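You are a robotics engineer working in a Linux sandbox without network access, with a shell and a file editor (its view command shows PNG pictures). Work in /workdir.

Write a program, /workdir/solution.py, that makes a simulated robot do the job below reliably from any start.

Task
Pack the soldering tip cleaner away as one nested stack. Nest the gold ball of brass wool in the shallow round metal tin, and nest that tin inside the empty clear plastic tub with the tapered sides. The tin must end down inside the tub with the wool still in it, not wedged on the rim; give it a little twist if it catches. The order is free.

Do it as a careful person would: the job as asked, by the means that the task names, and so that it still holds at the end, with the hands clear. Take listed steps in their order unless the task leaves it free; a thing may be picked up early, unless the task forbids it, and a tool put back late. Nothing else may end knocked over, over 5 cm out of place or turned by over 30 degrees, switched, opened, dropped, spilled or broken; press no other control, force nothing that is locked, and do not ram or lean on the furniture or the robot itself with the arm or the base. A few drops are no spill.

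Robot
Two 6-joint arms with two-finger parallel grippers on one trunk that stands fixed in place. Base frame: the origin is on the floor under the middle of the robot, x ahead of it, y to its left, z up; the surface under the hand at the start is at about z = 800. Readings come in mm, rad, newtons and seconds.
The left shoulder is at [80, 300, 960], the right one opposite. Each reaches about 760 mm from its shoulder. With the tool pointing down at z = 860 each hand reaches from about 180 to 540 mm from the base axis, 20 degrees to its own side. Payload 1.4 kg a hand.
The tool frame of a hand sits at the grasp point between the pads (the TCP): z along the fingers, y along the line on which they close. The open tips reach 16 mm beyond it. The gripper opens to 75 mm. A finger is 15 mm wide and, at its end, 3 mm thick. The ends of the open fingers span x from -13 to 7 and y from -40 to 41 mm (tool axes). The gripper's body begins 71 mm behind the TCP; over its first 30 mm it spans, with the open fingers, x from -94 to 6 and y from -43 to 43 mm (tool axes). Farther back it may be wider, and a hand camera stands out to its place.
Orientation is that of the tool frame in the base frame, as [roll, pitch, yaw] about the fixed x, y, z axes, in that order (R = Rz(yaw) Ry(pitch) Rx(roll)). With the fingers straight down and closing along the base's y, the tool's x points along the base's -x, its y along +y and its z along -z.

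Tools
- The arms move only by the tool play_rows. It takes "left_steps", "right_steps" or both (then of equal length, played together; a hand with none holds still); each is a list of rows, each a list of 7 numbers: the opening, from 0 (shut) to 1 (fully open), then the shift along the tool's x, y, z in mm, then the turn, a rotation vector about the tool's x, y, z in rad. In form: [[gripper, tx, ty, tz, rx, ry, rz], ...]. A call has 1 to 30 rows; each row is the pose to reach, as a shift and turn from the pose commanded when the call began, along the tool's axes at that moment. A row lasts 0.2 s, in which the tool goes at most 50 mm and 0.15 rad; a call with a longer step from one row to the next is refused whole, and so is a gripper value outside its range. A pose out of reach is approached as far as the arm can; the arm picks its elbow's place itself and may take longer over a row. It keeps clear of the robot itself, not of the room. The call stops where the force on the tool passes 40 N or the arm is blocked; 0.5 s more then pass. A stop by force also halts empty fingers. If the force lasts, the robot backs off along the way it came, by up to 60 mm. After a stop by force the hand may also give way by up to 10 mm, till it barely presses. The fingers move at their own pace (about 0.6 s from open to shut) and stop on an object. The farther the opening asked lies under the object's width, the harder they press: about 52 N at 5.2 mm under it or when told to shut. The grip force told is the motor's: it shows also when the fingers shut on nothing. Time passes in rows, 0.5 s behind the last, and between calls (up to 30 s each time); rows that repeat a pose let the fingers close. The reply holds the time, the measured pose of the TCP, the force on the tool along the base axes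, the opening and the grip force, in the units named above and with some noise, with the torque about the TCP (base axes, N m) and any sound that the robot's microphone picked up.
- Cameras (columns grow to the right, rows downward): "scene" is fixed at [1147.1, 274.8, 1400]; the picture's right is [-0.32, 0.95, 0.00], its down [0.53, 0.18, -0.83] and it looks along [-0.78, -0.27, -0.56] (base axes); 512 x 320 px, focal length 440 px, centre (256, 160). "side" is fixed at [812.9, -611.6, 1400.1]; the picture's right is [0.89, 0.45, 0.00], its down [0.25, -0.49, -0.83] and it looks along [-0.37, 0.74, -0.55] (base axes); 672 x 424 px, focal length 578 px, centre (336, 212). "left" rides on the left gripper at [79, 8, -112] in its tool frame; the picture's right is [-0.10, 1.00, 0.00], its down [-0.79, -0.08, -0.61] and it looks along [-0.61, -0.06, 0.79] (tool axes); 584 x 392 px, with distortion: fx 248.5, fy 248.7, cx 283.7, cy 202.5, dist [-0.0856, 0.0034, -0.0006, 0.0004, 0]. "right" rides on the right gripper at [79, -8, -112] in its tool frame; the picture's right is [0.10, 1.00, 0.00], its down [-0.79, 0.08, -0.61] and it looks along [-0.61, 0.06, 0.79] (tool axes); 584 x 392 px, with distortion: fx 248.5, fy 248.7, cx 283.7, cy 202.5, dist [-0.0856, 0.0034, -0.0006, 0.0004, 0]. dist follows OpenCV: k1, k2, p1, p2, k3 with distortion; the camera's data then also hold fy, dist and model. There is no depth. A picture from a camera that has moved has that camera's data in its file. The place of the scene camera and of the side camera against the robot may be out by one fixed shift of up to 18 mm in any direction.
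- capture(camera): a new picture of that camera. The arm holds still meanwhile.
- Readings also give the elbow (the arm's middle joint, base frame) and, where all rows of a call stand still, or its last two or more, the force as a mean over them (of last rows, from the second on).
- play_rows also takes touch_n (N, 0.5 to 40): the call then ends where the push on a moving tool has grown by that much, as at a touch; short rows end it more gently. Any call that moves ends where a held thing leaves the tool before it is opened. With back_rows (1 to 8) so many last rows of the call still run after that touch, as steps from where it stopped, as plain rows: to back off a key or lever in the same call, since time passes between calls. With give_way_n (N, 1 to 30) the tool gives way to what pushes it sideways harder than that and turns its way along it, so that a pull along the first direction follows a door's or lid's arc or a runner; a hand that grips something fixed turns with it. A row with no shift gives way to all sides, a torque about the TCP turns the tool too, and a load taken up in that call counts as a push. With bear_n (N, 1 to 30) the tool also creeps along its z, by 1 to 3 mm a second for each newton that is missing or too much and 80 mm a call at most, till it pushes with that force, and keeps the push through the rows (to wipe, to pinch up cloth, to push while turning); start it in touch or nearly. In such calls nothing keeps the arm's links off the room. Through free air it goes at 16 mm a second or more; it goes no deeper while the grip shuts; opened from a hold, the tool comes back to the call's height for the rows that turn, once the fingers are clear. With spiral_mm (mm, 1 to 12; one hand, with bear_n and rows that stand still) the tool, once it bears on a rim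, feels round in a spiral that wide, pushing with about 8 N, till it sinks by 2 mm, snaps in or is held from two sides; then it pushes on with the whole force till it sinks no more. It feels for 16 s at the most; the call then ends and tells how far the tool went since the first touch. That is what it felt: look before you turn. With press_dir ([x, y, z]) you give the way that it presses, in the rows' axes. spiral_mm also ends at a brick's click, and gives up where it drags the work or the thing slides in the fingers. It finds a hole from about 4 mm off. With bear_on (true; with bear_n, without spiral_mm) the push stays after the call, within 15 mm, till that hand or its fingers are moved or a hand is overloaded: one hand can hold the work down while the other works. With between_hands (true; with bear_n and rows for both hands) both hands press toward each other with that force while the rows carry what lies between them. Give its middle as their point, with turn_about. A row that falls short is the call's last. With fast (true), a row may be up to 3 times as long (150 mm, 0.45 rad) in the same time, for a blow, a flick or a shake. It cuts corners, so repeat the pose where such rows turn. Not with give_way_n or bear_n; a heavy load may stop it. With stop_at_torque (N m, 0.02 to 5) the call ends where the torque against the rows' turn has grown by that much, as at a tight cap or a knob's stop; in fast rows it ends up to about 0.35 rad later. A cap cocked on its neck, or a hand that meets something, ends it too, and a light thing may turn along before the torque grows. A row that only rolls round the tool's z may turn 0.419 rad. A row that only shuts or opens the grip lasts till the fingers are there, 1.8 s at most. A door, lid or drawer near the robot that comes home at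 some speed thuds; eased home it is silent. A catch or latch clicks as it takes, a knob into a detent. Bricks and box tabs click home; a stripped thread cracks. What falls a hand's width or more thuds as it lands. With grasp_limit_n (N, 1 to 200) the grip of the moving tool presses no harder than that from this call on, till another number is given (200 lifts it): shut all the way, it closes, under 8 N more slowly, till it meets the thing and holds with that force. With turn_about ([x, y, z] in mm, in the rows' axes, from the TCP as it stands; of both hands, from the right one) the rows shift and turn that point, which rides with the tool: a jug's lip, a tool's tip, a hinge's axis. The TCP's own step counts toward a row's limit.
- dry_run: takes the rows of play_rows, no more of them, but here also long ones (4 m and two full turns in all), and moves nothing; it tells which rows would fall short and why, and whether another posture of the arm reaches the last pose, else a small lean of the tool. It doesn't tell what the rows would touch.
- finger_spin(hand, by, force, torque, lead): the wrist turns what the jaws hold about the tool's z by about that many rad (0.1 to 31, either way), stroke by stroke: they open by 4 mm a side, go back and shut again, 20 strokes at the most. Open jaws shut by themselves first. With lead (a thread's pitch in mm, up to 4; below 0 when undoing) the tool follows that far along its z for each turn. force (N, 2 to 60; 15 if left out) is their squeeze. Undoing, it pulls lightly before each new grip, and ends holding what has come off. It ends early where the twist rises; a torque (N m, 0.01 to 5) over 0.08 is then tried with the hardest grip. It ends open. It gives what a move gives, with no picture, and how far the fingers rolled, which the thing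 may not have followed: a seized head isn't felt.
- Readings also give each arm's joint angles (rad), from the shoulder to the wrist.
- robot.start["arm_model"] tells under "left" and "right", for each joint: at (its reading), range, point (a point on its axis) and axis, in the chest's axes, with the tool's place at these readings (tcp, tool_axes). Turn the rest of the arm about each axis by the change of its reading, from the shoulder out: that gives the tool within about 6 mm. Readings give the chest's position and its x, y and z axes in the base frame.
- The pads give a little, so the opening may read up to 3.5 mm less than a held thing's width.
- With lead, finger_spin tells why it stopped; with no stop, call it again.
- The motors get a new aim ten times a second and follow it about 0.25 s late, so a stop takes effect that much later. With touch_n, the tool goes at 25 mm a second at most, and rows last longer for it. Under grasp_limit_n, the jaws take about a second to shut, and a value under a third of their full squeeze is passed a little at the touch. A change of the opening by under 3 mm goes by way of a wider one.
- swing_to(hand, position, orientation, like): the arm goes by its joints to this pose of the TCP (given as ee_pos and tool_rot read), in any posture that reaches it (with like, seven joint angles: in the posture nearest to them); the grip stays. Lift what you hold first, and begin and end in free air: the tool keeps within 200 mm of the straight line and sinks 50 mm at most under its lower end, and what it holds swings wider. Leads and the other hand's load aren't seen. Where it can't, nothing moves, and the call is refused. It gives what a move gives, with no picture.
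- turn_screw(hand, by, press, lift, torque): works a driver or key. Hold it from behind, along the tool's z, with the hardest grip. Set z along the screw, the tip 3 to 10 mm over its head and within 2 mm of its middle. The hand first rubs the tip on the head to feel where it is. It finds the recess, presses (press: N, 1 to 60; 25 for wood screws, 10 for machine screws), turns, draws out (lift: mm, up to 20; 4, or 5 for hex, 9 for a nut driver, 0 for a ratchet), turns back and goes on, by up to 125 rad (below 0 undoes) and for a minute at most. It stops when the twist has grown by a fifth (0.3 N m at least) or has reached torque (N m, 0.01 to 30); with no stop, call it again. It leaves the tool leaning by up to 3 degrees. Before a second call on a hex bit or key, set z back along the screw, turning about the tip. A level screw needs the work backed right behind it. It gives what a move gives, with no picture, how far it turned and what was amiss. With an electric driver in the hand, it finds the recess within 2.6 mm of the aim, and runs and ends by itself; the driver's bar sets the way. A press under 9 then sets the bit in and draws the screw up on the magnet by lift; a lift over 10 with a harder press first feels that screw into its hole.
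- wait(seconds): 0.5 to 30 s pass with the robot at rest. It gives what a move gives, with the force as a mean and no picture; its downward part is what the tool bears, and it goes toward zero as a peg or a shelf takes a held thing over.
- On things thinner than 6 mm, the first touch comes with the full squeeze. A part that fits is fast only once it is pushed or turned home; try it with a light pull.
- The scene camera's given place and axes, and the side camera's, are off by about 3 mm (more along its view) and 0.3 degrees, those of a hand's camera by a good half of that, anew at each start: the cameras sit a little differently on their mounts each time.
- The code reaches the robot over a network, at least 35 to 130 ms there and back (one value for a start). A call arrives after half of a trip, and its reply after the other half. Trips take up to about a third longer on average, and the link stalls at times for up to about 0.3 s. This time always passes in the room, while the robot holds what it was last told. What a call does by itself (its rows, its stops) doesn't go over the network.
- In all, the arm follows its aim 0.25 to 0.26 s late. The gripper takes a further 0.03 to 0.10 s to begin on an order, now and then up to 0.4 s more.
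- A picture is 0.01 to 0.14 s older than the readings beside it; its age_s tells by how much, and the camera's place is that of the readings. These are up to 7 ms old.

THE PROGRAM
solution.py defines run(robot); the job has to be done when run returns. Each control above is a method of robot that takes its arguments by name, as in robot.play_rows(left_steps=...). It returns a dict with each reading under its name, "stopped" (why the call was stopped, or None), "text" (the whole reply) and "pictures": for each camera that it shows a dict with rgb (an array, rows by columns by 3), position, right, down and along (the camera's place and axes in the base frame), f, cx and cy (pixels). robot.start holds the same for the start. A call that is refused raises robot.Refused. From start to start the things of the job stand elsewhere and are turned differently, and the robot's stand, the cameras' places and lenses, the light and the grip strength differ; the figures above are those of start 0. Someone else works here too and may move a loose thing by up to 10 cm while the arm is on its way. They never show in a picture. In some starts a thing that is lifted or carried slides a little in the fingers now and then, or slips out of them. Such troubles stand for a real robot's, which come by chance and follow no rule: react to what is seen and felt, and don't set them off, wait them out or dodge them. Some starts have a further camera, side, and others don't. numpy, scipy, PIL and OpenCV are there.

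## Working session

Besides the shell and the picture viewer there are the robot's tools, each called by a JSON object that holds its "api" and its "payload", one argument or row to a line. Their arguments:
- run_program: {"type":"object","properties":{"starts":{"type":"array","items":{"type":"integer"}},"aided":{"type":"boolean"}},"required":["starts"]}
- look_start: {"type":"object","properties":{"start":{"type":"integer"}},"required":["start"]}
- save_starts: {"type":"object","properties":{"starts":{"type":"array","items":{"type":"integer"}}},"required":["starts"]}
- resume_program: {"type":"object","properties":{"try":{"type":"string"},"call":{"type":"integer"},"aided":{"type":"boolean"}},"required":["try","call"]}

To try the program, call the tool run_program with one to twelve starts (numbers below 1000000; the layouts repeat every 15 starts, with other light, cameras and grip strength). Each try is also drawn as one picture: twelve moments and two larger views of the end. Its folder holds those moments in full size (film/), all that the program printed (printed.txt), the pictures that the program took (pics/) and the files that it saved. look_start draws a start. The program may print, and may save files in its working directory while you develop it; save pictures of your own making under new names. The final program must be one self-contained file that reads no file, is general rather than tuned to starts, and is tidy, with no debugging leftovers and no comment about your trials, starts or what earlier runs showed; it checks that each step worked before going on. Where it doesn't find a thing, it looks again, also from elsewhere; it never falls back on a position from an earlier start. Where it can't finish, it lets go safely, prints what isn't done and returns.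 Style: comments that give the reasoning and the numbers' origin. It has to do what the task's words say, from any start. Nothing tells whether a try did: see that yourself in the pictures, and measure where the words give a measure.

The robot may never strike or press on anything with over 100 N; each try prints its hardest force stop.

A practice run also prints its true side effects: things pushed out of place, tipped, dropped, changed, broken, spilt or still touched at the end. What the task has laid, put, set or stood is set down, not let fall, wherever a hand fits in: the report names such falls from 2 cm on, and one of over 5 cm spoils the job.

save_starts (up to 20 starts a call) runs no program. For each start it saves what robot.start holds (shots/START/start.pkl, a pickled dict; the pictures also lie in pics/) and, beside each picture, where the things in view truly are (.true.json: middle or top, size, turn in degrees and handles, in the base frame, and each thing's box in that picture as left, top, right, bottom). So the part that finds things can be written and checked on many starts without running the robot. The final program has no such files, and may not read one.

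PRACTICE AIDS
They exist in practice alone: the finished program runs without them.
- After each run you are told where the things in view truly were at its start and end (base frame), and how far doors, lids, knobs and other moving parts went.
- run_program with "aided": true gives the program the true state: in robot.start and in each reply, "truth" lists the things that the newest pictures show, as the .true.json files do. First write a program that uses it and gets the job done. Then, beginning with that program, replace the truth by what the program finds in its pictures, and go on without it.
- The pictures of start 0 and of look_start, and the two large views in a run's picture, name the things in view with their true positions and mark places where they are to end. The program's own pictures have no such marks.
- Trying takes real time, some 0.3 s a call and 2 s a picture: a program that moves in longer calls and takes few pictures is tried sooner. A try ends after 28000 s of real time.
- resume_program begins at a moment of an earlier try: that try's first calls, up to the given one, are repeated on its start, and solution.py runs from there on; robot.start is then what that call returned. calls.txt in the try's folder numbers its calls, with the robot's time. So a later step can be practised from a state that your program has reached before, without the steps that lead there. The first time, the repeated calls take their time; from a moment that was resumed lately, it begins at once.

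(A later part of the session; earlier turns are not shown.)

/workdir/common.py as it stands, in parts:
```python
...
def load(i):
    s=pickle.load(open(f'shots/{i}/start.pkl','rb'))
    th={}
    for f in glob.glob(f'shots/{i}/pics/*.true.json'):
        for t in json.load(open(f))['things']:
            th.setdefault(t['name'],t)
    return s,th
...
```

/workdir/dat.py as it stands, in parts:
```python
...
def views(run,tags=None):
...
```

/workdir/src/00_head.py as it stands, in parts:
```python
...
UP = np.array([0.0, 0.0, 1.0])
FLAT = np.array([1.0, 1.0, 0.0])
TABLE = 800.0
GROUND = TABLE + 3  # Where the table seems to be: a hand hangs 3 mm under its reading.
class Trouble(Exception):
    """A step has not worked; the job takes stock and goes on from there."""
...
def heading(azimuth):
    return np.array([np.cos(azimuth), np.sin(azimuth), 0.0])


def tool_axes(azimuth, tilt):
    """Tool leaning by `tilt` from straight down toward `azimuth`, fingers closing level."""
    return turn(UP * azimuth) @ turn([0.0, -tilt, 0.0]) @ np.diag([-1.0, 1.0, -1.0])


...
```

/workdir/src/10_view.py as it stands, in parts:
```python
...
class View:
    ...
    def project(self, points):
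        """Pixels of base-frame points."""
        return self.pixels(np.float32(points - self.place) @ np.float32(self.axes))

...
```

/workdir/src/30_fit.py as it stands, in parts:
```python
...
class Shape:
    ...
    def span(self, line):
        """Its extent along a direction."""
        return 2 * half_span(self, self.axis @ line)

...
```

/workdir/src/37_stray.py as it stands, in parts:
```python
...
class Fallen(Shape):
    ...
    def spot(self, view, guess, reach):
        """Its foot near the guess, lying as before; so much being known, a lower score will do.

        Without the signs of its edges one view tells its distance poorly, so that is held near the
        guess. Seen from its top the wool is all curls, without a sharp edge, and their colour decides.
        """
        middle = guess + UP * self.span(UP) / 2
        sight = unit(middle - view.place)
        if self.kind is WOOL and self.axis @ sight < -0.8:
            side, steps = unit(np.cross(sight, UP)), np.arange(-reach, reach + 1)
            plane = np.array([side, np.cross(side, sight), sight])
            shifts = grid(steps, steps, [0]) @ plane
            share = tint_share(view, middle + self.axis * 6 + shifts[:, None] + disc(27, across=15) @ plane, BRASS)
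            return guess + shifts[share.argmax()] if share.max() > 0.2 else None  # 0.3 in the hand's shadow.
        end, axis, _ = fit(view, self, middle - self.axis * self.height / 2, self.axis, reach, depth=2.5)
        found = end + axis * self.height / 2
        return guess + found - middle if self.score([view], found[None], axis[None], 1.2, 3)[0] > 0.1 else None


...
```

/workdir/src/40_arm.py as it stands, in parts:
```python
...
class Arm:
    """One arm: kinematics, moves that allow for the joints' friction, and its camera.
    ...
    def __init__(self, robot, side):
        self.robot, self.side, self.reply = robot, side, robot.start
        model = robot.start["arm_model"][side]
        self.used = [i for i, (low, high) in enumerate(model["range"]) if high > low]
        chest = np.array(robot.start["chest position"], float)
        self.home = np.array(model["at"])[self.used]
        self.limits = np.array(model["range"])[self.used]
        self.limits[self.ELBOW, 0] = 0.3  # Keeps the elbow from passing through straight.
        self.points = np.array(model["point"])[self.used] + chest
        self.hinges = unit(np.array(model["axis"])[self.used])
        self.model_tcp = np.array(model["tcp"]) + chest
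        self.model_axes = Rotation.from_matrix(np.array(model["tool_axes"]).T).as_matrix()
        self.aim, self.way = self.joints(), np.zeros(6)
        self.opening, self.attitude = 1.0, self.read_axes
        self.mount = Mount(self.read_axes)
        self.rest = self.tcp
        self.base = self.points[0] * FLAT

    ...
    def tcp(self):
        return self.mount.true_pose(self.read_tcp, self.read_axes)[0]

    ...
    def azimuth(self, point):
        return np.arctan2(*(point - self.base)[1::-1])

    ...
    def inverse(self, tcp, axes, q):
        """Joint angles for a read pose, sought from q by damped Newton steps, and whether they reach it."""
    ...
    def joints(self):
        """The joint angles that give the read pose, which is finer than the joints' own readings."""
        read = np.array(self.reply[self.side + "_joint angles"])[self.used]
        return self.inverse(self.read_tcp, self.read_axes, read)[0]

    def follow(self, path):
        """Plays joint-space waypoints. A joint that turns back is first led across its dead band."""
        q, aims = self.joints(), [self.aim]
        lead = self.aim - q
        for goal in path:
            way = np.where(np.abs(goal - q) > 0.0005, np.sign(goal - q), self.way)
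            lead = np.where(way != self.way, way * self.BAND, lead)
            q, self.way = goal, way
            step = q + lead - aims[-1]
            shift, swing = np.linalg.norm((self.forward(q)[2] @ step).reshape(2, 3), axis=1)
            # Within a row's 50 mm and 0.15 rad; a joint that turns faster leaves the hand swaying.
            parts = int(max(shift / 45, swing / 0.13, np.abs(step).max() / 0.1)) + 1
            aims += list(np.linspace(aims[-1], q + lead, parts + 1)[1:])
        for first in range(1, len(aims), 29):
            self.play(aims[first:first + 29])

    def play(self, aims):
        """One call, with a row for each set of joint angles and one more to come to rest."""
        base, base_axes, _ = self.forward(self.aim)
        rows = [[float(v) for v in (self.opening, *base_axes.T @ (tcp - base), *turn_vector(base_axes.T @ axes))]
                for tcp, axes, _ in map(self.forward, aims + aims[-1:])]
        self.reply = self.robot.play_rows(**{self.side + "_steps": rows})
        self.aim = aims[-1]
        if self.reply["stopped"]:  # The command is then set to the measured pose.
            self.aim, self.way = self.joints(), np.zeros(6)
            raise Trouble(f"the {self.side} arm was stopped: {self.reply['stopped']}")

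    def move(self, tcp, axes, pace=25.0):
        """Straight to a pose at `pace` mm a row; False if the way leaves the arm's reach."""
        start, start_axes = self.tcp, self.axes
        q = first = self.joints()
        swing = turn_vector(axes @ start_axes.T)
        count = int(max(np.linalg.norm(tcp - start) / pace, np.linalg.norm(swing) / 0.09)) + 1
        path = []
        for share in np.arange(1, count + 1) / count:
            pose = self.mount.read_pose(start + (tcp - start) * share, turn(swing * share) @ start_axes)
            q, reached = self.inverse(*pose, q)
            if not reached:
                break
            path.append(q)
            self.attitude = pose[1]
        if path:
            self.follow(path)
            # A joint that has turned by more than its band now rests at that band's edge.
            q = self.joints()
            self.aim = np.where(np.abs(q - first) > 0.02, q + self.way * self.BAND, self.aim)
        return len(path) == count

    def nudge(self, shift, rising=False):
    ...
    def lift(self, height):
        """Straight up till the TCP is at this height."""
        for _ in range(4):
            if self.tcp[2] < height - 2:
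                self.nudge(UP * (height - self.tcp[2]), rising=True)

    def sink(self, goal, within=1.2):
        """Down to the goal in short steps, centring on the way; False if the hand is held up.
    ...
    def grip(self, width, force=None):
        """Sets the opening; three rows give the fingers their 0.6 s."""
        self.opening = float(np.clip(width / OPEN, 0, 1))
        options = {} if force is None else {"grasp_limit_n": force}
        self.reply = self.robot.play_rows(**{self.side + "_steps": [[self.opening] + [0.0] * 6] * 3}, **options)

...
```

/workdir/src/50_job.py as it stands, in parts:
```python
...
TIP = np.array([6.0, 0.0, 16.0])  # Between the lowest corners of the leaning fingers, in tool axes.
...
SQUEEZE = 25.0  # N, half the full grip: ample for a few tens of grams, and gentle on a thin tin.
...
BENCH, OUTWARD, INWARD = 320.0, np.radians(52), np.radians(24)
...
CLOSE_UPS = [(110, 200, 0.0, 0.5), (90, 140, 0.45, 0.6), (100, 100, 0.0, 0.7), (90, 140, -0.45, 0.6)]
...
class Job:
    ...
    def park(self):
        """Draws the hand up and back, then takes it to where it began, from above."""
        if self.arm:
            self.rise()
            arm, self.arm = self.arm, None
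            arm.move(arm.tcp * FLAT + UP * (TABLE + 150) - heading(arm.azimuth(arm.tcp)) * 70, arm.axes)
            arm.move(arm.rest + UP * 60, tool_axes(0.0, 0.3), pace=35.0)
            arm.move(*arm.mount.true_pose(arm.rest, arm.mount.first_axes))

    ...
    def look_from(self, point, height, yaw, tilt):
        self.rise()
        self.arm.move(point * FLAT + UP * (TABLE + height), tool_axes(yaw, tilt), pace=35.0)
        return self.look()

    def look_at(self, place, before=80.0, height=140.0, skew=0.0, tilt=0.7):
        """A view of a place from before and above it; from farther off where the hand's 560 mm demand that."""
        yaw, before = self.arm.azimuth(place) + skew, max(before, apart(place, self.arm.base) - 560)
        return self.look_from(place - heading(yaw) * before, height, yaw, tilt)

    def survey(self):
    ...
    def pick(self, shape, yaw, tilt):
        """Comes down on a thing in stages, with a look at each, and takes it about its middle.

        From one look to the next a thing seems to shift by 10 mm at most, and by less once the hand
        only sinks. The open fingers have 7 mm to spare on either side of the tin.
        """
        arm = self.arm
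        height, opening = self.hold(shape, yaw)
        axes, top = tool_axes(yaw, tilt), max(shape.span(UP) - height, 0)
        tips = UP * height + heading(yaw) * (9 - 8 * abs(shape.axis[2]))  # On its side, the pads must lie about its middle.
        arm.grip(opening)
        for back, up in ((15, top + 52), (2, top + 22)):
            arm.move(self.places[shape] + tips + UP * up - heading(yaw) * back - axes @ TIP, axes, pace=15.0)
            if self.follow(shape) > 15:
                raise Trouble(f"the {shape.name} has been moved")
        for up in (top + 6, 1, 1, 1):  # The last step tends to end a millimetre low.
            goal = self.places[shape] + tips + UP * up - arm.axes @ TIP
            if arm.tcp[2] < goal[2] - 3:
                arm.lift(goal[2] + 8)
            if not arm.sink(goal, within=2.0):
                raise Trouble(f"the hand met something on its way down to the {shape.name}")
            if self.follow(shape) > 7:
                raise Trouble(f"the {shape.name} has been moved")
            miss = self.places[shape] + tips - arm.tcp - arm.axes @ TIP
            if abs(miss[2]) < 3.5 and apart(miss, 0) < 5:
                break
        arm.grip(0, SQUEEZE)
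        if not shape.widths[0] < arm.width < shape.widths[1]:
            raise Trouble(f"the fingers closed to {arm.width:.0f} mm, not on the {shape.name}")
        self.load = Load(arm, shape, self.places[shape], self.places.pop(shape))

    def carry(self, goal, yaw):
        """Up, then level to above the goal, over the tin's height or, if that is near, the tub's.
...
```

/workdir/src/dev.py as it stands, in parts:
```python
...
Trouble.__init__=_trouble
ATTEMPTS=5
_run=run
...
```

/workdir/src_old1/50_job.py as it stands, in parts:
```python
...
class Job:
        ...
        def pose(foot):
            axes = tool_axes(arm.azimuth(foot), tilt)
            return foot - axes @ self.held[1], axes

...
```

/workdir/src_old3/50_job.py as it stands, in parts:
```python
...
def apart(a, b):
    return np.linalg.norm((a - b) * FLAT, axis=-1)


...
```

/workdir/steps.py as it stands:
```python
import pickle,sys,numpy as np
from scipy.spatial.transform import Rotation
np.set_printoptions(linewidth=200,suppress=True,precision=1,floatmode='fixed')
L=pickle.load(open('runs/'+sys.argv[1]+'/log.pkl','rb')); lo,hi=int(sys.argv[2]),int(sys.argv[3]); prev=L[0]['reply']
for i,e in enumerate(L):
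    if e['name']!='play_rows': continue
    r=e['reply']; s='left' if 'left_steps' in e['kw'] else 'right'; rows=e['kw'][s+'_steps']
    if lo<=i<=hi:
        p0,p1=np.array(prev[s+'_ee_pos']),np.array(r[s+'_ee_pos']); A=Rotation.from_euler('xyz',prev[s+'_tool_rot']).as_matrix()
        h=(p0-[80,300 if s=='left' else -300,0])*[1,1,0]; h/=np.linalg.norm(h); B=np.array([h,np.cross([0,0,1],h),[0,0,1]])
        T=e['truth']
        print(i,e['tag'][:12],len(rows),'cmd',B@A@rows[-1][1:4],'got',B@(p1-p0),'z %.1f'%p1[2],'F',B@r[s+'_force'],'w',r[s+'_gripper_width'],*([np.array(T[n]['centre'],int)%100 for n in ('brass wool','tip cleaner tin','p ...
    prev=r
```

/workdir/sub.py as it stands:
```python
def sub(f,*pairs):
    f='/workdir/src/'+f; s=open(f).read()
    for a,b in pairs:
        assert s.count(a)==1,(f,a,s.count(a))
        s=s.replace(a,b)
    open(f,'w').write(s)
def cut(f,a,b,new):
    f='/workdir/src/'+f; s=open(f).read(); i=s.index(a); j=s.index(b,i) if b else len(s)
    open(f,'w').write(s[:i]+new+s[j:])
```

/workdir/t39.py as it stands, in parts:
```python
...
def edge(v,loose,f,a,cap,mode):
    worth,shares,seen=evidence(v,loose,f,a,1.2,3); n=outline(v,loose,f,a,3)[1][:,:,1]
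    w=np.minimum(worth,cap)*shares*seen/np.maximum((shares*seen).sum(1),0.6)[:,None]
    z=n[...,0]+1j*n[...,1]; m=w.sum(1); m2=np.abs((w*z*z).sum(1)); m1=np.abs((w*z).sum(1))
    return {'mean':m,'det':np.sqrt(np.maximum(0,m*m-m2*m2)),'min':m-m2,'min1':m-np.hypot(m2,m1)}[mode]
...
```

{"api": "resume_program", "payload": {
  "try": "027_start47",
  "call": 34,
  "aided": true
}}

```text
start 47: the program ran to its end; ended at 860 s after 408 calls; force stops 0; side effects: none; picture: runs/040_start47/film.png
truly, at the start (base frame, mm): brass wool middle [687.0, -185.0, 813.0], turned 178.0 degrees; tip cleaner tin middle [630.0, -50.0, 812.0], turned -90.0 degrees; plastic tub middle [642.0, 73.0, 824.0], turned -137.0 degrees; rechargeable battery middle [510.0, 298.0, 828.0], turned -38.0 degrees; rechargeable battery middle [508.0, 276.0, 828.0], turned -15.0 degrees; rechargeable battery middle [511.0, 319.0, 828.0], turned -61.0 degrees; rechargeable battery middle [513.0, 341.0, 828.0], turned -84.0 degrees; cross-head terminal screw middle [523.0, -306.0, 828.0], turned to 0.0 degrees (shut 0.0, open 340.0); battery rack middle [512.0, 330.0, 808.0], turned -94.0 degrees; slotted terminal screw middle [527.0, -274.0, 828.0], turned to 0.0 degrees (shut 0.0, open 340.0); rechargeable battery middle [514.0, 362.0, 828.0], turned -107.0 degrees; terminal block middle [525.0, -290.0, 813.0], turned -97.0 degrees; rechargeable battery middle [516.0, 384.0, 828.0], turned -130.0 degrees; cleaning brush middle [515.0, -430.0, 817.0], turned -78.0 degrees; repair form pad middle [529.0, 176.0, 803.0], turned -97.0 degrees; radio board middle [535.0, -165.0, 809.0], turned -114.0 degrees
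truly, at the end (base frame, mm): brass wool middle [349.0, -161.0, 813.0], turned 91.0 degrees; tip cleaner tin middle [630.0, -50.0, 812.0], turned -90.0 degrees; plastic tub middle [642.0, 73.0, 824.0], turned -137.0 degrees; rechargeable battery middle [510.0, 298.0, 828.0], turned -38.0 degrees; rechargeable battery middle [508.0, 276.0, 828.0], turned -15.0 degrees; rechargeable battery middle [511.0, 319.0, 828.0], turned -61.0 degrees; rechargeable battery middle [513.0, 341.0, 828.0], turned -84.0 degrees; battery rack middle [512.0, 330.0, 808.0], turned -94.0 degrees; rechargeable battery middle [514.0, 362.0, 828.0], turned -107.0 degrees; slotted terminal screw middle [527.0, -274.0, 828.0], turned to 0.0 degrees (shut 0.0, open 340.0); terminal block middle [525.0, -290.0, 813.0], turned -97.0 degrees; rechargeable battery middle [516.0, 384.0, 828.0], turned -130.0 degrees; cleaning brush middle [515.0, -430.0, 817.0], turned -78.0 degrees; repair form pad middle [529.0, 176.0, 803.0], turned -97.0 degrees; radio board middle [534.0, -165.0, 809.0], turned -112.0 degrees; sponge middle [512.0, 480.0, 816.0]
truly, parts that move: cross-head terminal screw turns from 0 (shut) to 340 (open) degrees: 0 at the start, 0 to 0 on the way, 0 at the end; slotted terminal screw turns from 0 (shut) to 340 (open) degrees: 0 at the start, 0 to 0 on the way, 0 at the end; pouch zip slides from 0 (shut) to 110 (open) mm: 0 at the start, 0 to 0 on the way, 0 at the end; tool drawer slides from 0 (shut) to 300 (open) mm: 0 at the start, 0 to 0 on the way, 0 at the end
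T: resumed
T: the fallen wool has been moved
T: the fallen wool has been moved
T: the right arm was stopped: stopped in row 8 (right hand): the held thi
T: the fallen wool has been moved
Not done: the wool, tin and tub are not one stack, as the fallen wool has been moved.
```

{"api": "resume_program", "payload": {
  "try": "028_start16",
  "call": 108,
  "aided": true
}}

```text
start 16: the program ran to its end; ended at 911 s after 375 calls; force stops 0; side effects: brass wool tipped; picture: runs/041_start16/film.png
truly, at the start (base frame, mm): brass wool middle [650.0, -60.0, 813.0], turned -90.0 degrees; tip cleaner tin middle [612.0, 38.0, 812.0], turned 103.0 degrees; plastic tub middle [642.0, 173.0, 824.0], turned -137.0 degrees; cleaning brush middle [515.0, -330.0, 817.0], turned -78.0 degrees; rechargeable battery middle [508.0, 376.0, 828.0], turned -15.0 degrees; repair form pad middle [529.0, 276.0, 803.0], turned -97.0 degrees; rechargeable battery middle [510.0, 398.0, 828.0], turned -38.0 degrees; cross-head terminal screw middle [523.0, -206.0, 828.0], turned to 0.0 degrees (shut 0.0, open 340.0); rechargeable battery middle [511.0, 419.0, 828.0], turned -61.0 degrees; terminal block middle [525.0, -190.0, 813.0], turned -97.0 degrees; slotted terminal screw middle [527.0, -174.0, 828.0], turned to 0.0 degrees (shut 0.0, open 340.0); battery rack middle [512.0, 430.0, 808.0], turned -94.0 degrees; rechargeable battery middle [513.0, 441.0, 828.0], turned -84.0 degrees; rechargeable battery middle [514.0, 462.0, 828.0], turned -107.0 degrees; lid middle [610.0, -300.0, 847.0], turned -120.0 degrees; flux jar middle [610.0, -300.0, 825.0], turned -120.0 degrees
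truly, at the end (base frame, mm): brass wool middle [606.0, 48.0, 813.0], turned 34.0 degrees; tip cleaner tin middle [515.0, 120.0, 812.0], turned -47.0 degrees; plastic tub middle [642.0, 173.0, 824.0], turned -137.0 degrees; cleaning brush middle [515.0, -330.0, 817.0], turned -78.0 degrees; rechargeable battery middle [508.0, 376.0, 828.0], turned -15.0 degrees; repair form pad middle [529.0, 276.0, 803.0], turned -97.0 degrees; rechargeable battery middle [510.0, 398.0, 828.0], turned -38.0 degrees; cross-head terminal screw middle [523.0, -206.0, 828.0], turned to 0.0 degrees (shut 0.0, open 340.0); rechargeable battery middle [511.0, 419.0, 828.0], turned -61.0 degrees; terminal block middle [525.0, -190.0, 813.0], turned -97.0 degrees; slotted terminal screw middle [527.0, -174.0, 828.0], turned to 0.0 degrees (shut 0.0, open 340.0); battery rack middle [512.0, 430.0, 808.0], turned -94.0 degrees; rechargeable battery middle [513.0, 441.0, 828.0], turned -84.0 degrees; rechargeable battery middle [514.0, 462.0, 828.0], turned -107.0 degrees; lid middle [610.0, -300.0, 847.0], turned -120.0 degrees; flux jar middle [610.0, -300.0, 825.0], turned -120.0 degrees
truly, parts that move: cross-head terminal screw turns from 0 (shut) to 340 (open) degrees: 0 at the start, 0 to 0 on the way, 0 at the end; slotted terminal screw turns from 0 (shut) to 340 (open) degrees: 0 at the start, 0 to 0 on the way, 0 at the end; pouch zip slides from 0 (shut) to 110 (open) mm: 0 at the start, 0 to 0 on the way, 0 at the end; spares drawer slides from 0 (shut) to 300 (open) mm: 0 at the start, 0 to 0 on the way, 0 at the end
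T: resumed
T: the left arm was stopped: stopped in row 14 (left hand): the held thin
T: the hand met something on its way down to the fallen tin
T: the left arm was stopped: stopped in row 9 (left hand): the held thing
T: the fallen tin had to be put right
Not done: the wool, tin and tub are not one stack, as the fallen tin had to be put right.
```

```bash
cd /workdir && grep -v "match\|search\|aimed\|mount\|sunk" runs/040_start47/notes.txt | cut -c1-130 | sed 's/tin630.*//' | head -90
```

```text
1 TROUBLE  resumed ool614,-143,813/180 
25 STOCK ['wool', 'tin', 'tub']
29 FIND seek wool* 5737 0.19 [7. 1. 3.] tilt 178 az -36
38 FIND examine wool* 5737 0.22 [ 8. -1. -3.] tilt 178 az -8
42    fit locate wool* [11. -3. -4.] tilt 178 az -11 0.27
45    fit pick wool* [10. -2. -4.] tilt 177 az -17 0.30
47    fit pick wool* [ 9. -1. -2.] tilt 178 az -24 0.27
53    fit pick wool* [ 9. -0. -2.] tilt 178 az -24 0.26
60    fit pick wool* [5. 1. 0.] tilt 178 az -42 0.21
61 PICKED wool* right tilt 35 skew -0.0 tips up 10.7 fwd 6.5 lat -2.3 w 47.9 ool616,-145,813/180 
78 SET DOWN ool340,-147,813/180 
86 FIND examine wool* 4923 0.20 [8. 1. 1.] tilt 178 az -31
88    fit locate wool* [ 6.  5. -1.] tilt 177 az -47 0.23
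91    fit pick wool* [ 6.  5. -1.] tilt 178 az -31 0.00
93    fit locate wool* [ 7.  3. -0.] tilt 178 az -44 0.25
93 TROUBLE pick the fallen wool has been moved ool340,-147,813/180 
115 STOCK ['wool', 'tin', 'tub']
119 FIND seek wool* 7283 0.15 [397. -23.  20.] tilt 87 az 102
128 FIND examine wool* 2885 0.06 [369.   1.  18.] tilt 89 az -131
136 FIND examine wool* 4328 0.20 [ 7.  6. -3.] tilt 179 az 21
140    fit locate wool* [ 6.  5. -1.] tilt 178 az -2 0.22
143    fit pick wool* [8. 1. 1.] tilt 179 az -17 0.25
145    fit pick wool* [6. 3. 1.] tilt 179 az 153 0.26
151    fit pick wool* [7. 3. 0.] tilt 179 az 11 0.27
158    fit pick wool* [7. 3. 0.] tilt 179 az -44 0.24
159 PICKED wool* right tilt 30 skew 0.4 tips up 12.2 fwd 1.2 lat 0.9 w 47.9 ool340,-147,813/179 
175 SET DOWN ool368,-221,813/180 
183 FIND examine wool* 4923 0.19 [ 9.  4. -5.] tilt 177 az 33
185    fit locate wool* [11.  2. -5.] tilt 178 az -2 0.22
188    fit pick wool* [11. -1. -1.] tilt 177 az -17 0.19
190    fit pick wool* [ 7. -0.  1.] tilt 176 az -27 0.18
196    fit pick wool* [ 6. -0.  2.] tilt 177 az -6 0.19
202    fit pick wool* [ 4. -2.  4.] tilt 178 az 139 0.25
203 PICKED wool* right tilt 52 skew 0.4 tips up 12.2 fwd 3.5 lat 1.2 w 48.2 ool368,-221,813/179 
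207 PITCH 76 [1. 1. 1.] tilt 107 az -165 ool370,-222,861/105 
217 SET DOWN ool378,-214,825/85 
225 FIND examine wool* 4923 0.23 [ 2. -4.  2.] tilt 79 az -166
230    fit pick wool* [1. 2. 3.] tilt 79 az -166 0.00
232 TROUBLE pick the fallen wool has been moved ool378,-214,825/85 
254 STOCK ['wool', 'tin', 'tub']
258 FIND seek wool* 13417 0.13 [351.  71.   8.] tilt 55 az 131
267 FIND examine wool* 2720 0.06 [323. 101.   1.] tilt 89 az 112
275 FIND examine wool* 4860 0.21 [ 3. -5. -0.] tilt 79 az -166
282    fit pick wool* [ 1. -1.  0.] tilt 78 az -165 0.20
301 PICKED wool* right tilt 30 skew 0.0 tips up 19.2 fwd 7.2 lat -0.8 w 48.2 ool379,-217,824/85 
304 PITCH 54 [1. 3. 2.] tilt 25 az -154 ool338,-147,876/30 
323 SET DOWN ool340,-147,813/0 
331 FIND examine wool* 4923 0.25 [6. 1. 0.] tilt 1 az -129
333    fit locate wool* [3. 2. 0.] tilt 1 az -114 0.29
336    fit pick wool* [-3.  5.  0.] tilt 1 az -106 0.25
338    fit pick wool* [-4.  4.  2.] tilt 2 az -111 0.25
344    fit pick wool* [-4.  3.  2.] tilt 1 az -127 0.27
350    fit pick wool* [-5.  4.  1.] tilt 2 az -103 0.26
351 PICKED wool* right tilt 38 skew -0.4 tips up 14.8 fwd 1.9 lat -0.9 w 49.3 ool343,-148,814/2 
352 TROUBLE set_down the right arm was stopped: stopped in row 8 (right hand): the held thing left the tool; th ool349,-161,813/0 
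375 STOCK ['wool', 'tin', 'tub']
379 FIND seek wool* 9096 0.23 [ 4. -3.  1.] tilt 1 az -32
388 FIND examine wool* 4156 0.23 [11.  5.  5.] tilt 2 az -2
390    fit locate wool* [12.  5.  6.] tilt 4 az -31 0.23
393    fit pick wool* [8. 6. 7.] tilt 2 az -11 0.21
395    fit pick wool* [8. 6. 8.] tilt 3 az -38 0.20
400    fit pick wool* [3. 1. 0.] tilt 2 az 7 0.22
400 TROUBLE pick the fallen wool has been moved ool349,-161,813/0 
408 END ool349,-161,813/0 
```

```bash
cd /workdir && grep -v "match\|search\|aimed\|mount\|sunk\|fit" runs/041_start16/notes.txt | cut -c1-170 | sed 's/tub642.*//'| head -70
```

```text
1 TROUBLE  resumed tin608,48,817/180 
22 STOCK ['wool', 'tin', 'tub']
26 FIND seek tin* 9723 0.24 [ 5.  1. -0.] tilt 179 az 3
34 FIND examine tin* 5155 0.24 [-4.  3.  4.] tilt 176 az 103
56 PICKED tin* left tilt 42 skew 0.0 tips up 13.5 fwd -0.1 lat -0.8 w 59.1 tin608,48,817/180 
59 TROUBLE turn_over the left arm was stopped: stopped in row 14 (left hand): the held thing left the tool; the tin532,89,817/172 
83 STOCK ['wool', 'tin', 'tub']
87 FIND seek tin* 15160 0.19 [ 7.  2. -2.] tilt 176 az -83
95 FIND examine tin* 9259 0.29 [-5.  4.  1.] tilt 173 az -104
124 TROUBLE pick the hand met something on its way down to the fallen tin ool606,48,813/180 tin534,88,817/172 
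148 STOCK ['wool', 'tin', 'tub']
152 FIND seek tin* 15313 0.20 [ 7.  5. -0.] tilt 173 az -83
160 FIND examine tin* 9330 0.29 [-3.  3.  2.] tilt 176 az -77
183 PICKED tin* left tilt 30 skew -0.4 tips up 11.5 fwd 1.5 lat -1.2 w 60.5 ool606,48,813/180 tin533,88,817/172 
186 TROUBLE turn_over the left arm was stopped: stopped in row 9 (left hand): the held thing left the tool; the  ool606,48,813/180 tin502,66,818/169 
210 STOCK ['wool', 'tin', 'tub']
214 FIND seek tin* 18075 0.26 [ 5.  2. -1.] tilt 171 az -72
222 FIND examine tin* 10697 0.27 [-5.  4.  4.] tilt 172 az -65
247 PICKED tin* left tilt 30 skew 0.0 tips up 12.9 fwd 1.8 lat -0.8 w 60.8 ool606,48,813/180 tin502,65,818/168 
264 SET DOWN ool606,48,813/180 tin366,221,812/180 
272 FIND examine tin* 4923 0.26 [-7.  4.  6.] tilt 179 az 74
293 PICKED tin* left tilt 52 skew 0.0 tips up 11.3 fwd 3.0 lat -1.1 w 58.8 ool606,48,813/180 tin366,220,813/180 
296 PITCH 76 [-1.  2.  2.] tilt 111 az 164 ool606,48,813/180 tin375,217,863/111 
316 SET DOWN ool606,48,813/180 tin434,213,812/0 
325 FIND examine tin* 4923 0.24 [-10.   2.   6.] tilt 1 az 106
346 PICKED tin* left tilt 30 skew 0.0 tips up 14.2 fwd 0.1 lat 0.1 w 58.8 ool606,48,813/180 tin434,213,813/0 
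368 SET DOWN ool606,48,813/180 tin515,120,812/0 
368 TROUBLE work the fallen tin had to be put right ool606,48,813/180 tin515,120,812/0 
375 END ool606,48,813/180 tin515,120,812/0 
```

```bash
cd /workdir && python3 steps.py 040_start47 85 94; python3 steps.py 040_start47 224 232; python3 steps.py 040_start47 345 353 x;  python3 steps.py 040_start47 391 400; python3 - <<'E'
import pickle,numpy as np
L=pickle.load(open('/workdir/runs/040_start47/log.pkl','rb'))
for i in (87,90,226,229,352):
    r=L[i]['reply']; s='right'
    print(i,r['stopped'],[x for x in r['text'].split('\n') if not x.startswith(('left_','right_','chest','time'))],r[s+'_ee_pos'],r[s+'_joint angles'])
E
```

```text
85 examine 13 cmd [19.6 42.0 29.5] got [-0.1 -0.2 -0.1] z 913.1 F [ 1.3 -0.7  0.8] w 74.9
87 locate 3 cmd [16.0 23.9 30.3] got [14.9 24.1 26.2] z 939.3 F [ 0.2 -0.6 -3.5] w 74.9
89 pick 3 cmd [0.0 0.0 0.0] got [0.1 0.1 0.1] z 939.4 F [-0.3 -0.6 -2.6] w 74.9
90 pick 14 cmd [124.9 -26.3  23.3] got [125.0 -26.1  27.3] z 966.7 F [0.0 1.0 1.1] w 74.9
92 locate 13 cmd [-116.4   -5.2  -12.3] got [-116.1   -4.8  -14.6] z 952.1 F [-3.5 -0.6 -3.4] w 74.9
94 let_go 3 cmd [0.0 0.0 0.0] got [ 0.1 -0.3  0.2] z 952.3 F [-0.9  0.2 -3.2] w 74.9
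224 examine 13 cmd [18.7 41.7 31.0] got [ 0.1  0.4 -0.1] z 911.4 F [ 0.5 -2.5 -0.3] w 74.9
226 locate 3 cmd [15.3 29.6 29.6] got [15.3 29.9 27.4] z 938.8 F [ 1.2 -1.8 -0.8] w 74.9
228 pick 3 cmd [0.0 0.0 0.0] got [ 0.1 -0.0  0.1] z 938.9 F [-1.0 -1.1 -1.0] w 74.9
229 pick 10 cmd [124.6 -30.0  50.2] got [121.1 -29.8  48.3] z 987.2 F [-2.1  0.9 -0.6] w 74.9
231 locate 13 cmd [-97.4  -3.3 -15.6] got [-93.8  -3.4 -16.5] z 970.7 F [-0.5  0.8 -3.0] w 74.9
345 pick 2 cmd [ 0.1  0.6 -5.0] got [ 0.1  0.8 -5.6] z 848.9 F [0.1 1.0 1.4] w 74.9 [40 53 13] [30 50 12] [42 73 24]
346 pick 2 cmd [ 0.1 -0.0 -4.9] got [-0.1  0.3 -4.9] z 844.0 F [-1.1  0.3  1.0] w 74.9 [40 53 13] [30 50 12] [42 73 24]
347 pick 2 cmd [-0.1 -1.9 -2.8] got [ 0.2 -1.3 -2.5] z 841.5 F [-0.4  1.8  1.7] w 74.9 [40 53 13] [30 50 12] [42 73 24]
348 pick 2 cmd [-0.0  1.0 -2.1] got [-0.5  0.5 -2.7] z 838.8 F [-1.3 -0.5  2.1] w 74.9 [40 53 13] [30 50 12] [42 73 24]
349 pick 2 cmd [ 0.3  0.8 -2.1] got [ 0.5 -0.1 -2.5] z 836.3 F [-1.5 -1.4  0.4] w 74.9 [40 53 13] [30 50 12] [42 73 24]
351 pick 3 cmd [0.0 0.0 0.0] got [ 0.1 -0.4  0.0] z 836.3 F [-1.5  1.0  0.7] w 49.3 [43 52 14] [30 50 12] [42 73 24]
352 set_down 8 cmd [ 5.5  0.6 59.7] got [ 2.5  0.3 52.2] z 888.5 F [ 0.2 -0.0  1.6] w 21.6 [49 39 13] [30 50 12] [42 73 24]
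353 let_go 3 cmd [0.0 0.0 0.0] got [ 0.1  0.5 -0.1] z 888.4 F [0.3 0.1 1.5] w 27.7 [49 39 13] [30 50 12] [42 73 24]
391 pick 3 cmd [0.0 0.0 0.0] got [-0.0 -0.1 -0.1] z 948.4 F [2.0 1.6 2.1] w 74.9
392 pick 8 cmd [ 67.2  -3.1 -44.7] got [ 64.6  -3.4 -47.4] z 901.0 F [-3.3  0.3  0.7] w 74.9
394 pick 3 cmd [  3.7   2.0 -30.0] got [  8.1   1.6 -23.7] z 877.3 F [ 0.4 -0.2  2.5] w 74.9
396 pick 2 cmd [ 2.6  0.4 -5.0] got [ 2.9  0.5 -5.4] z 871.9 F [-0.5 -1.3  2.5] w 74.9
397 pick 2 cmd [ 0.3 -0.5 -4.2] got [-0.6 -0.3 -6.2] z 865.7 F [ 3.1 -0.8  2.1] w 74.9
398 pick 2 cmd [ 0.8 -0.3 -2.0] got [ 1.4  0.4 -0.5] z 865.2 F [ 0.7 -0.5  2.4] w 74.9
399 pick 2 cmd [-0.5  0.4 -2.1] got [-1.2  0.2 -3.8] z 861.4 F [-1.0 -1.0  1.4] w 74.9
87 None ["right joints allow a turn about the tool's z of: [2.094, -2.269]"] [254.9, -165.2, 939.3] [0.625, -0.716, 0.0, 2.602, 0.471, 1.611, 0.051]
90 None ["right joints allow a turn about the tool's z of: [2.094, -2.094]"] [369.8, -109.4, 966.7] [0.52, -0.347, 0.0, 2.655, -0.398, 1.51, 0.026]
226 None ["right joints allow a turn about the tool's z of: [2.094, -2.269]"] [283.1, -215.0, 938.8] [0.393, -0.689, 0.0, 2.587, 0.475, 1.63, 0.065]
229 None ["right joints allow a turn about the tool's z of: [2.094, -2.094]"] [406.4, -195.8, 987.2] [0.278, -0.401, 0.0, 2.573, -0.237, 1.536, -0.005]
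352 stopped in row 8 (right hand): the held thing left the tool; the commanded pose is now the measured one ["right joints allow a turn about the tool's z of: [1.745, -2.618]", 'stopped in row 8 (right hand): the held thing left the tool; the commanded pose is now the measured one'] [333.1, -142.1, 888.5] [0.637, -0.155, 0.0, 2.457, 0.185, 1.881, 0.375]
```

```bash
cd /workdir && python3 - <<'E'
import pickle,numpy as np,glob
from scipy.spatial.transform import Rotation
for run,ii in (('040_start47',(83,85,222,224)),('036_start47',(147,96))):
  L=pickle.load(open(f'/workdir/runs/{run}/log.pkl','rb'))
  for i in ii:
    r=L[i]['reply']; s='right'
    print(i,r['time'],r['stopped'],[x for x in r['text'].split('\n') if not x.startswith(('left_','right_','chest','time'))],r[s+'_ee_pos'],r[s+'_joint angles'])
    if i in (85,): print(np.round(L[i]['kw']['right_steps'],2)[:4]); print([k for k in r])
import collections,re
C=collections.Counter()
for f in sorted(glob.glob('runs/0[2-4]*/log.pkl')):
    L=pickle.load(open(f,'rb'))
    for e in L[1:]:
        for x in e['reply'].get('text','').split('\n'):
            if x and not x.startswith(('left_','right_','chest','time')) and 'joints allow' not in x and e['name']=='play_rows': C[(re.sub(r'[-\d.]+','#',x)[:200],e['tag'])]+=1
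for k,v in C.most_common(): print(v,k)
E
```

```text
83 201.9 None ["right hand out of reach, approached as far as the arm can: row 11 (row 11: the arm would meet the robot's body; short by 3.0 mm and 0.035 rad)", "right joints allow a turn about the tool's z of: [0.0, -2.094]"] [254.7, -193.3, 913.2] [0.442, -0.719, 0.0, 2.676, 0.464, 1.45, -0.152]
85 202.7 None ["right hand out of reach, approached as far as the arm can: row 1 (row 1: the arm would meet the robot's body; short by 4.0 mm and 0.035 rad)", "right joints allow a turn about the tool's z of: [0.0, -2.094]"] [254.7, -193.5, 913.1] [0.443, -0.719, 0.0, 2.676, 0.464, 1.456, -0.147]
[[  1.    -3.14   3.2   -0.23   0.02   0.02   0.04]
 [  1.    -6.61   6.56  -0.43   0.05   0.04   0.07]
 [  1.    -9.58   9.86  -1.05   0.08   0.05   0.1 ]
 [  1.   -12.83  13.25  -1.69   0.11   0.05   0.14]]
['stopped', 'text', 'time', 'left_ee_pos', 'left_tool_rot', 'left_force', 'left_torque', 'left_gripper_width', 'left_grasp_force', 'left_joint angles', 'left_elbow', 'right_ee_pos', 'right_tool_rot', 'right_force', 'right_torque', 'right_gripper_width', 'right_grasp_force', 'right_joint angles', 'right_elbow', 'right hand out of reach, approached as far as the arm can', "right joints allow a turn about the tool's z of", 'chest position', 'chest axes', 'pictures']
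222 480.4 None ["right hand out of reach, approached as far as the arm can: row 12 (row 12: the arm would meet the robot's body; short by 7.0 mm and 0.052 rad)", "right joints allow a turn about the tool's z of: [0.0, -2.094]"] [276.0, -248.2, 911.5] [0.18, -0.712, 0.0, 2.677, 0.457, 1.461, -0.141]
224 481.2 None ["right hand out of reach, approached as far as the arm can: row 1 (row 1: the arm would meet the robot's body; short by 4.0 mm and 0.035 rad)", "right joints allow a turn about the tool's z of: [0.0, -2.094]"] [276.0, -247.8, 911.4] [0.194, -0.712, 0.0, 2.677, 0.457, 1.48, -0.126]
147 381.0 None ["right hand out of reach, approached as far as the arm can: row 1 (row 1: the arm would meet the robot's body; short by 5.0 mm and 0.035 rad)", "right joints allow a turn about the tool's z of: [0.0, -2.094]"] [256.2, -197.4, 950.9] [0.468, -0.71, 0.0, 2.51, 0.642, 1.539, -0.051]
96 248.0 None ["right hand out of reach, approached as far as the arm can: row 2 (row 2: the arm would meet the robot's body; short by 13.0 mm and 0.017 rad)", "right joints allow a turn about the tool's z of: [1.222, -2.967]"] [306.8, -154.3, 888.4] [0.925, -0.22, 0.0, 2.663, 0.04, 2.456, 0.766]
101 ('stops so far: #, the hardest at # N', 'pick')
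39 ('stops so far: #, the hardest at # N', 'examine')
37 ('stops so far: #, the hardest at # N', 'set_down')
27 ('stops so far: #, the hardest at # N', 'survey')
21 ('stops so far: #, the hardest at # N', 'park')
13 ('stops so far: #, the hardest at # N', 'turn_over')
12 ('stops so far: #, the hardest at # N', 'let_go')
11 ("right hand out of reach, approached as far as the arm can: row # (row #: the arm would meet the robot's body; short by # mm and # rad)", 'examine')
10 ('stops so far: #, the hardest at # N', 'locate')
7 ('stopped in row # (left hand): the held thing left the tool; the commanded pose is now the measured one', 'aim')
5 ('stopped in row # (right hand): the held thing left the tool; the commanded pose is now the measured one', 'aim')
4 ("right hand out of reach, approached as far as the arm can: row # (row #: the arm would meet the robot's body; short by # mm and # rad)", 'locate')
2 ("right hand out of reach, approached as far as the arm can: row # (row #: the arm would meet the robot's body; short by # mm and # rad)", 'pick')
2 ("right hand out of reach, approached as far as the arm can: row # (row #: the arm would meet the robot's body; short by # mm and # rad)", 'park')
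2 ('stopped in row # (left hand): the held thing left the tool; the commanded pose is now the measured one', 'turn_over')
1 ('stopped in row # (left hand): the held thing left the tool; the commanded pose is now the measured one', 'set_down')
1 ('stopped in row # (left hand): the held thing left the tool; the commanded pose is now the measured one', 'lower_into')
1 ("left hand out of reach, approached as far as the arm can: row # (row #: the arm would meet the robot's body; short by # mm and # rad)", 'locate')
1 ("left hand out of reach, approached as far as the arm can: row # (row #: the arm would meet the robot's body; short by # mm and # rad)", 'examine')
1 ('stopped in row # (right hand): the force on the tool passed its limit at # N (the readings are from after the stop); the commanded pose is now the measured one', 'pick')
1 ('right hand out of reach, approached as far as the arm can: row # (row #: joint # at its end (# is at the shoulder); short by # mm and # rad)', 'set_down')
1 ('stopped in row # (right hand): the held thing left the tool; the commanded pose is now the measured one', 'set_down')
```

```bash
cd /workdir && python3 - <<'E'
from sub import *
sub('40_arm.py',
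('''        self.limits[self.ELBOW, 0] = 0.3  # Keeps the elbow from passing through straight.
''','''        self.limits[self.ELBOW, 0] = 0.3  # Keeps the elbow from passing through straight,
        self.limits[self.SHOULDER, 0] = -0.67  # and the upper arm from leaning back onto the trunk.
'''),
('''        """Plays joint-space waypoints. A joint that turns back is first led across its dead band."""''',
'''        """Plays joint-space waypoints, and tells whether all. A joint that turns back is led across its dead band."""'''),
('''        for first in range(1, len(aims), 29):
            self.play(aims[first:first + 29])
''','''        return all(self.play(aims[first:first + 29]) for first in range(1, len(aims), 29))
'''),
('''one more to come to rest."""''','''one more to come to rest; False if cut short."""'''),
('''        self.aim = aims[-1]
        if self.reply["stopped"]:  # The command is then set to the measured pose.
            self.aim, self.way = self.joints(), np.zeros(6)
            raise Trouble(f"the {self.side} arm was stopped: {self.reply['stopped']}")
''','''        self.aim, short = aims[-1], "out of reach" in self.reply["text"]
        if short or self.reply["stopped"]:  # The command then stands where the arm has got to.
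            self.aim, self.way = self.joints(), np.zeros(6)
        if self.reply["stopped"]:
            raise Trouble(f"the {self.side} arm was stopped: {self.reply['stopped']}")
        return not short
'''),
('''        if path:
            self.follow(path)
            # A joint that has turned by more than its band now rests at that band's edge.
            q = self.joints()
            self.aim = np.where(np.abs(q - first) > 0.02, q + self.way * self.BAND, self.aim)
        return len(path) == count
''','''        if not path or not self.follow(path):
            return False
        q = self.joints()  # A joint that has turned by more than its band now rests at that band's edge.
        self.aim = np.where(np.abs(q - first) > 0.02, q + self.way * self.BAND, self.aim)
        return len(path) == count
'''))
sub('37_stray.py',('''        middle = guess + UP * self.span(UP) / 2
        sight''','''        if self.axis[2] > 0.99 and guess[2] < GROUND + 8:
            return self.kind.spot(view, guess, reach)
        middle = guess + UP * self.span(UP) / 2
        sight'''))
sub('50_job.py',
('''            arm.move(arm.tcp * FLAT + UP * (TABLE + 150) - heading(arm.azimuth(arm.tcp)) * 70, arm.axes)
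''','''            back = np.clip(apart(arm.tcp, arm.base) - BENCH, 0, 70) * heading(arm.azimuth(arm.tcp))
            arm.move(arm.tcp * FLAT + UP * (TABLE + 150) - back, arm.axes)
'''),
('''        """A view of a place from before and above it; from farther off where the hand's 560 mm demand that."""
        yaw, before = self.arm.azimuth(place) + skew, max(before, apart(place, self.arm.base) - 560)
        return self.look_from(place - heading(yaw) * before, height, yaw, tilt)
''','''        """A view of a place from before and above it.

        The hand stays within 560 mm of the shoulder; close to that, where the arm cannot fold up any
        further, it looks more steeply.
        """
        yaw, distance = self.arm.azimuth(place) + skew, apart(place, self.arm.base)
        scale = np.interp(distance, (280, 450), (0.45, 1.0))
        return self.look_from(place - heading(yaw) * max(before * scale, distance - 560), height, yaw, tilt * scale)
'''),
('''            arm.move(self.places[shape] + tips + UP * up - heading(yaw) * back - axes @ TIP, axes, pace=15.0)
            if self.follow''','''            if not arm.move(self.places[shape] + tips + UP * up - heading(yaw) * back - axes @ TIP, axes, pace=15.0):
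                raise Trouble(f"the {shape.name} is out of reach")
            if self.follow'''))
cut('50_job.py','        for up in (top + 6, 1, 1, 1):','        arm.grip(0, SQUEEZE)','''        above = True
        for _ in range(6):
            goal = self.places[shape] + tips + UP * (top + 6 if above else 1) - arm.axes @ TIP
            if arm.tcp[2] < goal[2] - 3:
                arm.lift(goal[2] + 8)
            if not arm.sink(goal, within=2.0):
                raise Trouble(f"the hand met something on its way down to the {shape.name}")
            shift = self.follow(shape)
            if shift > (15 if above else 7):
                raise Trouble(f"the {shape.name} has been moved")
            miss = self.places[shape] + tips - arm.tcp - arm.axes @ TIP
            if abs(miss[2]) < 3.5 and apart(miss, 0) < 5:
                break
            above = above and shift > 5
''')
sub('50_job.py',('''The open fingers have 7 mm to spare on either side of the tin.
''','''The open fingers have 7 mm to spare on either side of the tin, so they stay above
        it till it is still. They aim a millimetre high, as the last step tends to end low.
'''))
sub('dev.py',('ATTEMPTS=5','ATTEMPTS=8'))
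E
cat > t56.py <<'E'
from dat import *
L=pickle.load(open('runs/038_start47/log.pkl','rb'))
class Rb: start=L[0]['reply']
a=Arm(Rb,'right'); v=views('runs/038_start47')[0]
for d in (260,290,320,360,400,450):
    place=a.base+heading(0.45)*d+UP*803; out=[]
    for before,height,skew,tilt in CLOSE_UPS+[(80,140,0,0.7),(80,140,0.35,0.7),(70,200,0,0.3)]:
        yaw=0.45+skew; scale=np.interp(d,(280,450),(0.45,1.0)); ax=tool_axes(yaw,tilt*scale); p=(place-heading(yaw)*before*scale)*FLAT+UP*(800+height)
        q,re=a.inverse(p,ax,a.home); v.carry(p,ax)
        out.append('%s %.2f %.2f %d|'%('' if re else 'NO',q[0],q[1],v.project(place+UP*13)[1]))
    print(d,*out)
E
python3 t56.py
```

```text
260  0.45 -0.27 98|  0.37 -0.25 115|  0.45 -0.31 141|  0.53 -0.25 115|  0.45 -0.30 105|  0.38 -0.28 105|  0.45 -0.12 98|
290  0.45 -0.19 98|  0.36 -0.15 115|  0.45 -0.22 141|  0.54 -0.15 115|  0.45 -0.21 104|  0.38 -0.19 104|  0.45 -0.02 99|
320  0.45 -0.16 98|  0.34 -0.11 114|  0.45 -0.20 141|  0.56 -0.11 114|  0.45 -0.19 102|  0.35 -0.16 102|  0.45 0.04 99|
360  0.45 -0.12 97|  0.31 -0.05 113|  0.45 -0.16 140|  0.59 -0.05 113|  0.45 -0.15 98|  0.33 -0.11 98|  0.45 0.12 100|
400  0.45 -0.08 96|  0.28 0.01 110|  0.45 -0.12 137|  0.62 0.01 110|  0.45 -0.11 93|  0.30 -0.06 93|  0.45 0.20 101|
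450  0.45 -0.03 93|  0.25 0.08 106|  0.45 -0.07 131|  0.65 0.08 106|  0.45 -0.05 85|  0.28 0.02 85|  0.45 0.31 101|
```

```bash
cd /workdir && python3 - <<'E'
from sub import *
sub('50_job.py',('(0.45, 1.0))','(0.6, 1.0))'))
E
sed -i 's/(0.45,1.0)/(0.6,1.0)/' t56.py; python3 t56.py | head -3; python3 mkres.py $(cat odd.txt)
```

```text
260  0.45 -0.40 98|  0.29 -0.37 114|  0.45 -0.49 141|  0.61 -0.37 114|  0.45 -0.46 101|  0.31 -0.42 101|  0.45 -0.20 99|
290  0.45 -0.31 98|  0.30 -0.26 114|  0.45 -0.37 141|  0.60 -0.26 114|  0.45 -0.36 100|  0.32 -0.32 100|  0.45 -0.10 100|
320  0.45 -0.26 98|  0.29 -0.20 113|  0.45 -0.32 140|  0.61 -0.20 113|  0.45 -0.30 98|  0.31 -0.25 98|  0.45 -0.02 100|
```

{"api": "resume_program", "payload": {
  "try": "027_start47",
  "call": 34,
  "aided": true
}}

```text
start 47: the program ran to its end; ended at 566 s after 341 calls; force stops 0; side effects: none; picture: runs/042_start47/film.png
truly, at the start (base frame, mm): brass wool middle [687.0, -185.0, 813.0], turned 178.0 degrees; tip cleaner tin middle [630.0, -50.0, 812.0], turned -90.0 degrees; plastic tub middle [642.0, 73.0, 824.0], turned -137.0 degrees; rechargeable battery middle [510.0, 298.0, 828.0], turned -38.0 degrees; rechargeable battery middle [508.0, 276.0, 828.0], turned -15.0 degrees; rechargeable battery middle [511.0, 319.0, 828.0], turned -61.0 degrees; rechargeable battery middle [513.0, 341.0, 828.0], turned -84.0 degrees; cross-head terminal screw middle [523.0, -306.0, 828.0], turned to 0.0 degrees (shut 0.0, open 340.0); battery rack middle [512.0, 330.0, 808.0], turned -94.0 degrees; slotted terminal screw middle [527.0, -274.0, 828.0], turned to 0.0 degrees (shut 0.0, open 340.0); rechargeable battery middle [514.0, 362.0, 828.0], turned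 -107.0 degrees; terminal block middle [525.0, -290.0, 813.0], turned -97.0 degrees; rechargeable battery middle [516.0, 384.0, 828.0], turned -130.0 degrees; cleaning brush middle [515.0, -430.0, 817.0], turned -78.0 degrees; repair form pad middle [529.0, 176.0, 803.0], turned -97.0 degrees; radio board middle [535.0, -165.0, 809.0], turned -114.0 degrees
truly, at the end (base frame, mm): brass wool middle [645.0, 75.0, 821.0], turned 39.0 degrees; tip cleaner tin middle [644.0, 75.0, 816.0], turned -80.0 degrees; plastic tub middle [642.0, 73.0, 824.0], turned -137.0 degrees; rechargeable battery middle [510.0, 298.0, 828.0], turned -38.0 degrees; rechargeable battery middle [508.0, 276.0, 828.0], turned -15.0 degrees; rechargeable battery middle [511.0, 319.0, 828.0], turned -61.0 degrees; rechargeable battery middle [513.0, 341.0, 828.0], turned -84.0 degrees; cross-head terminal screw middle [523.0, -306.0, 828.0], turned to 0.0 degrees (shut 0.0, open 340.0); battery rack middle [512.0, 330.0, 808.0], turned -94.0 degrees; slotted terminal screw middle [527.0, -274.0, 828.0], turned to 0.0 degrees (shut 0.0, open 340.0); rechargeable battery middle [514.0, 362.0, 828.0], turned -107.0 degrees; terminal block middle [525.0, -290.0, 813.0], turned -97.0 degrees; rechargeable battery middle [516.0, 384.0, 828.0], turned -130.0 degrees; cleaning brush middle [515.0, -430.0, 817.0], turned -78.0 degrees; repair form pad middle [529.0, 176.0, 803.0], turned -97.0 degrees; radio board middle [534.0, -165.0, 809.0], turned -112.0 degrees
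truly, parts that move: cross-head terminal screw turns from 0 (shut) to 340 (open) degrees: 0 at the start, 0 to 0 on the way, 0 at the end; slotted terminal screw turns from 0 (shut) to 340 (open) degrees: 0 at the start, 0 to 0 on the way, 0 at the end; pouch zip slides from 0 (shut) to 110 (open) mm: 0 at the start, 0 to 0 on the way, 0 at the end; tool drawer slides from 0 (shut) to 300 (open) mm: 0 at the start, 0 to 0 on the way, 0 at the end; tool pouch lid turns from 0 (shut) to 160 (open) degrees: -0 at the start, -0 to -0 on the way, -0 at the end; bit case lid turns from 0 (shut) to 150 (open) degrees: -0 at the start, -0 to -0 on the way, -0 at the end; bit case latch turns from 0 (shut) to 75 (open) degrees: 0 at the start, 0 to 0 on the way, 0 at the end
T: resumed
T: the fallen wool had to be put right
The wool is in the tin, and the tin is in the tub.
```

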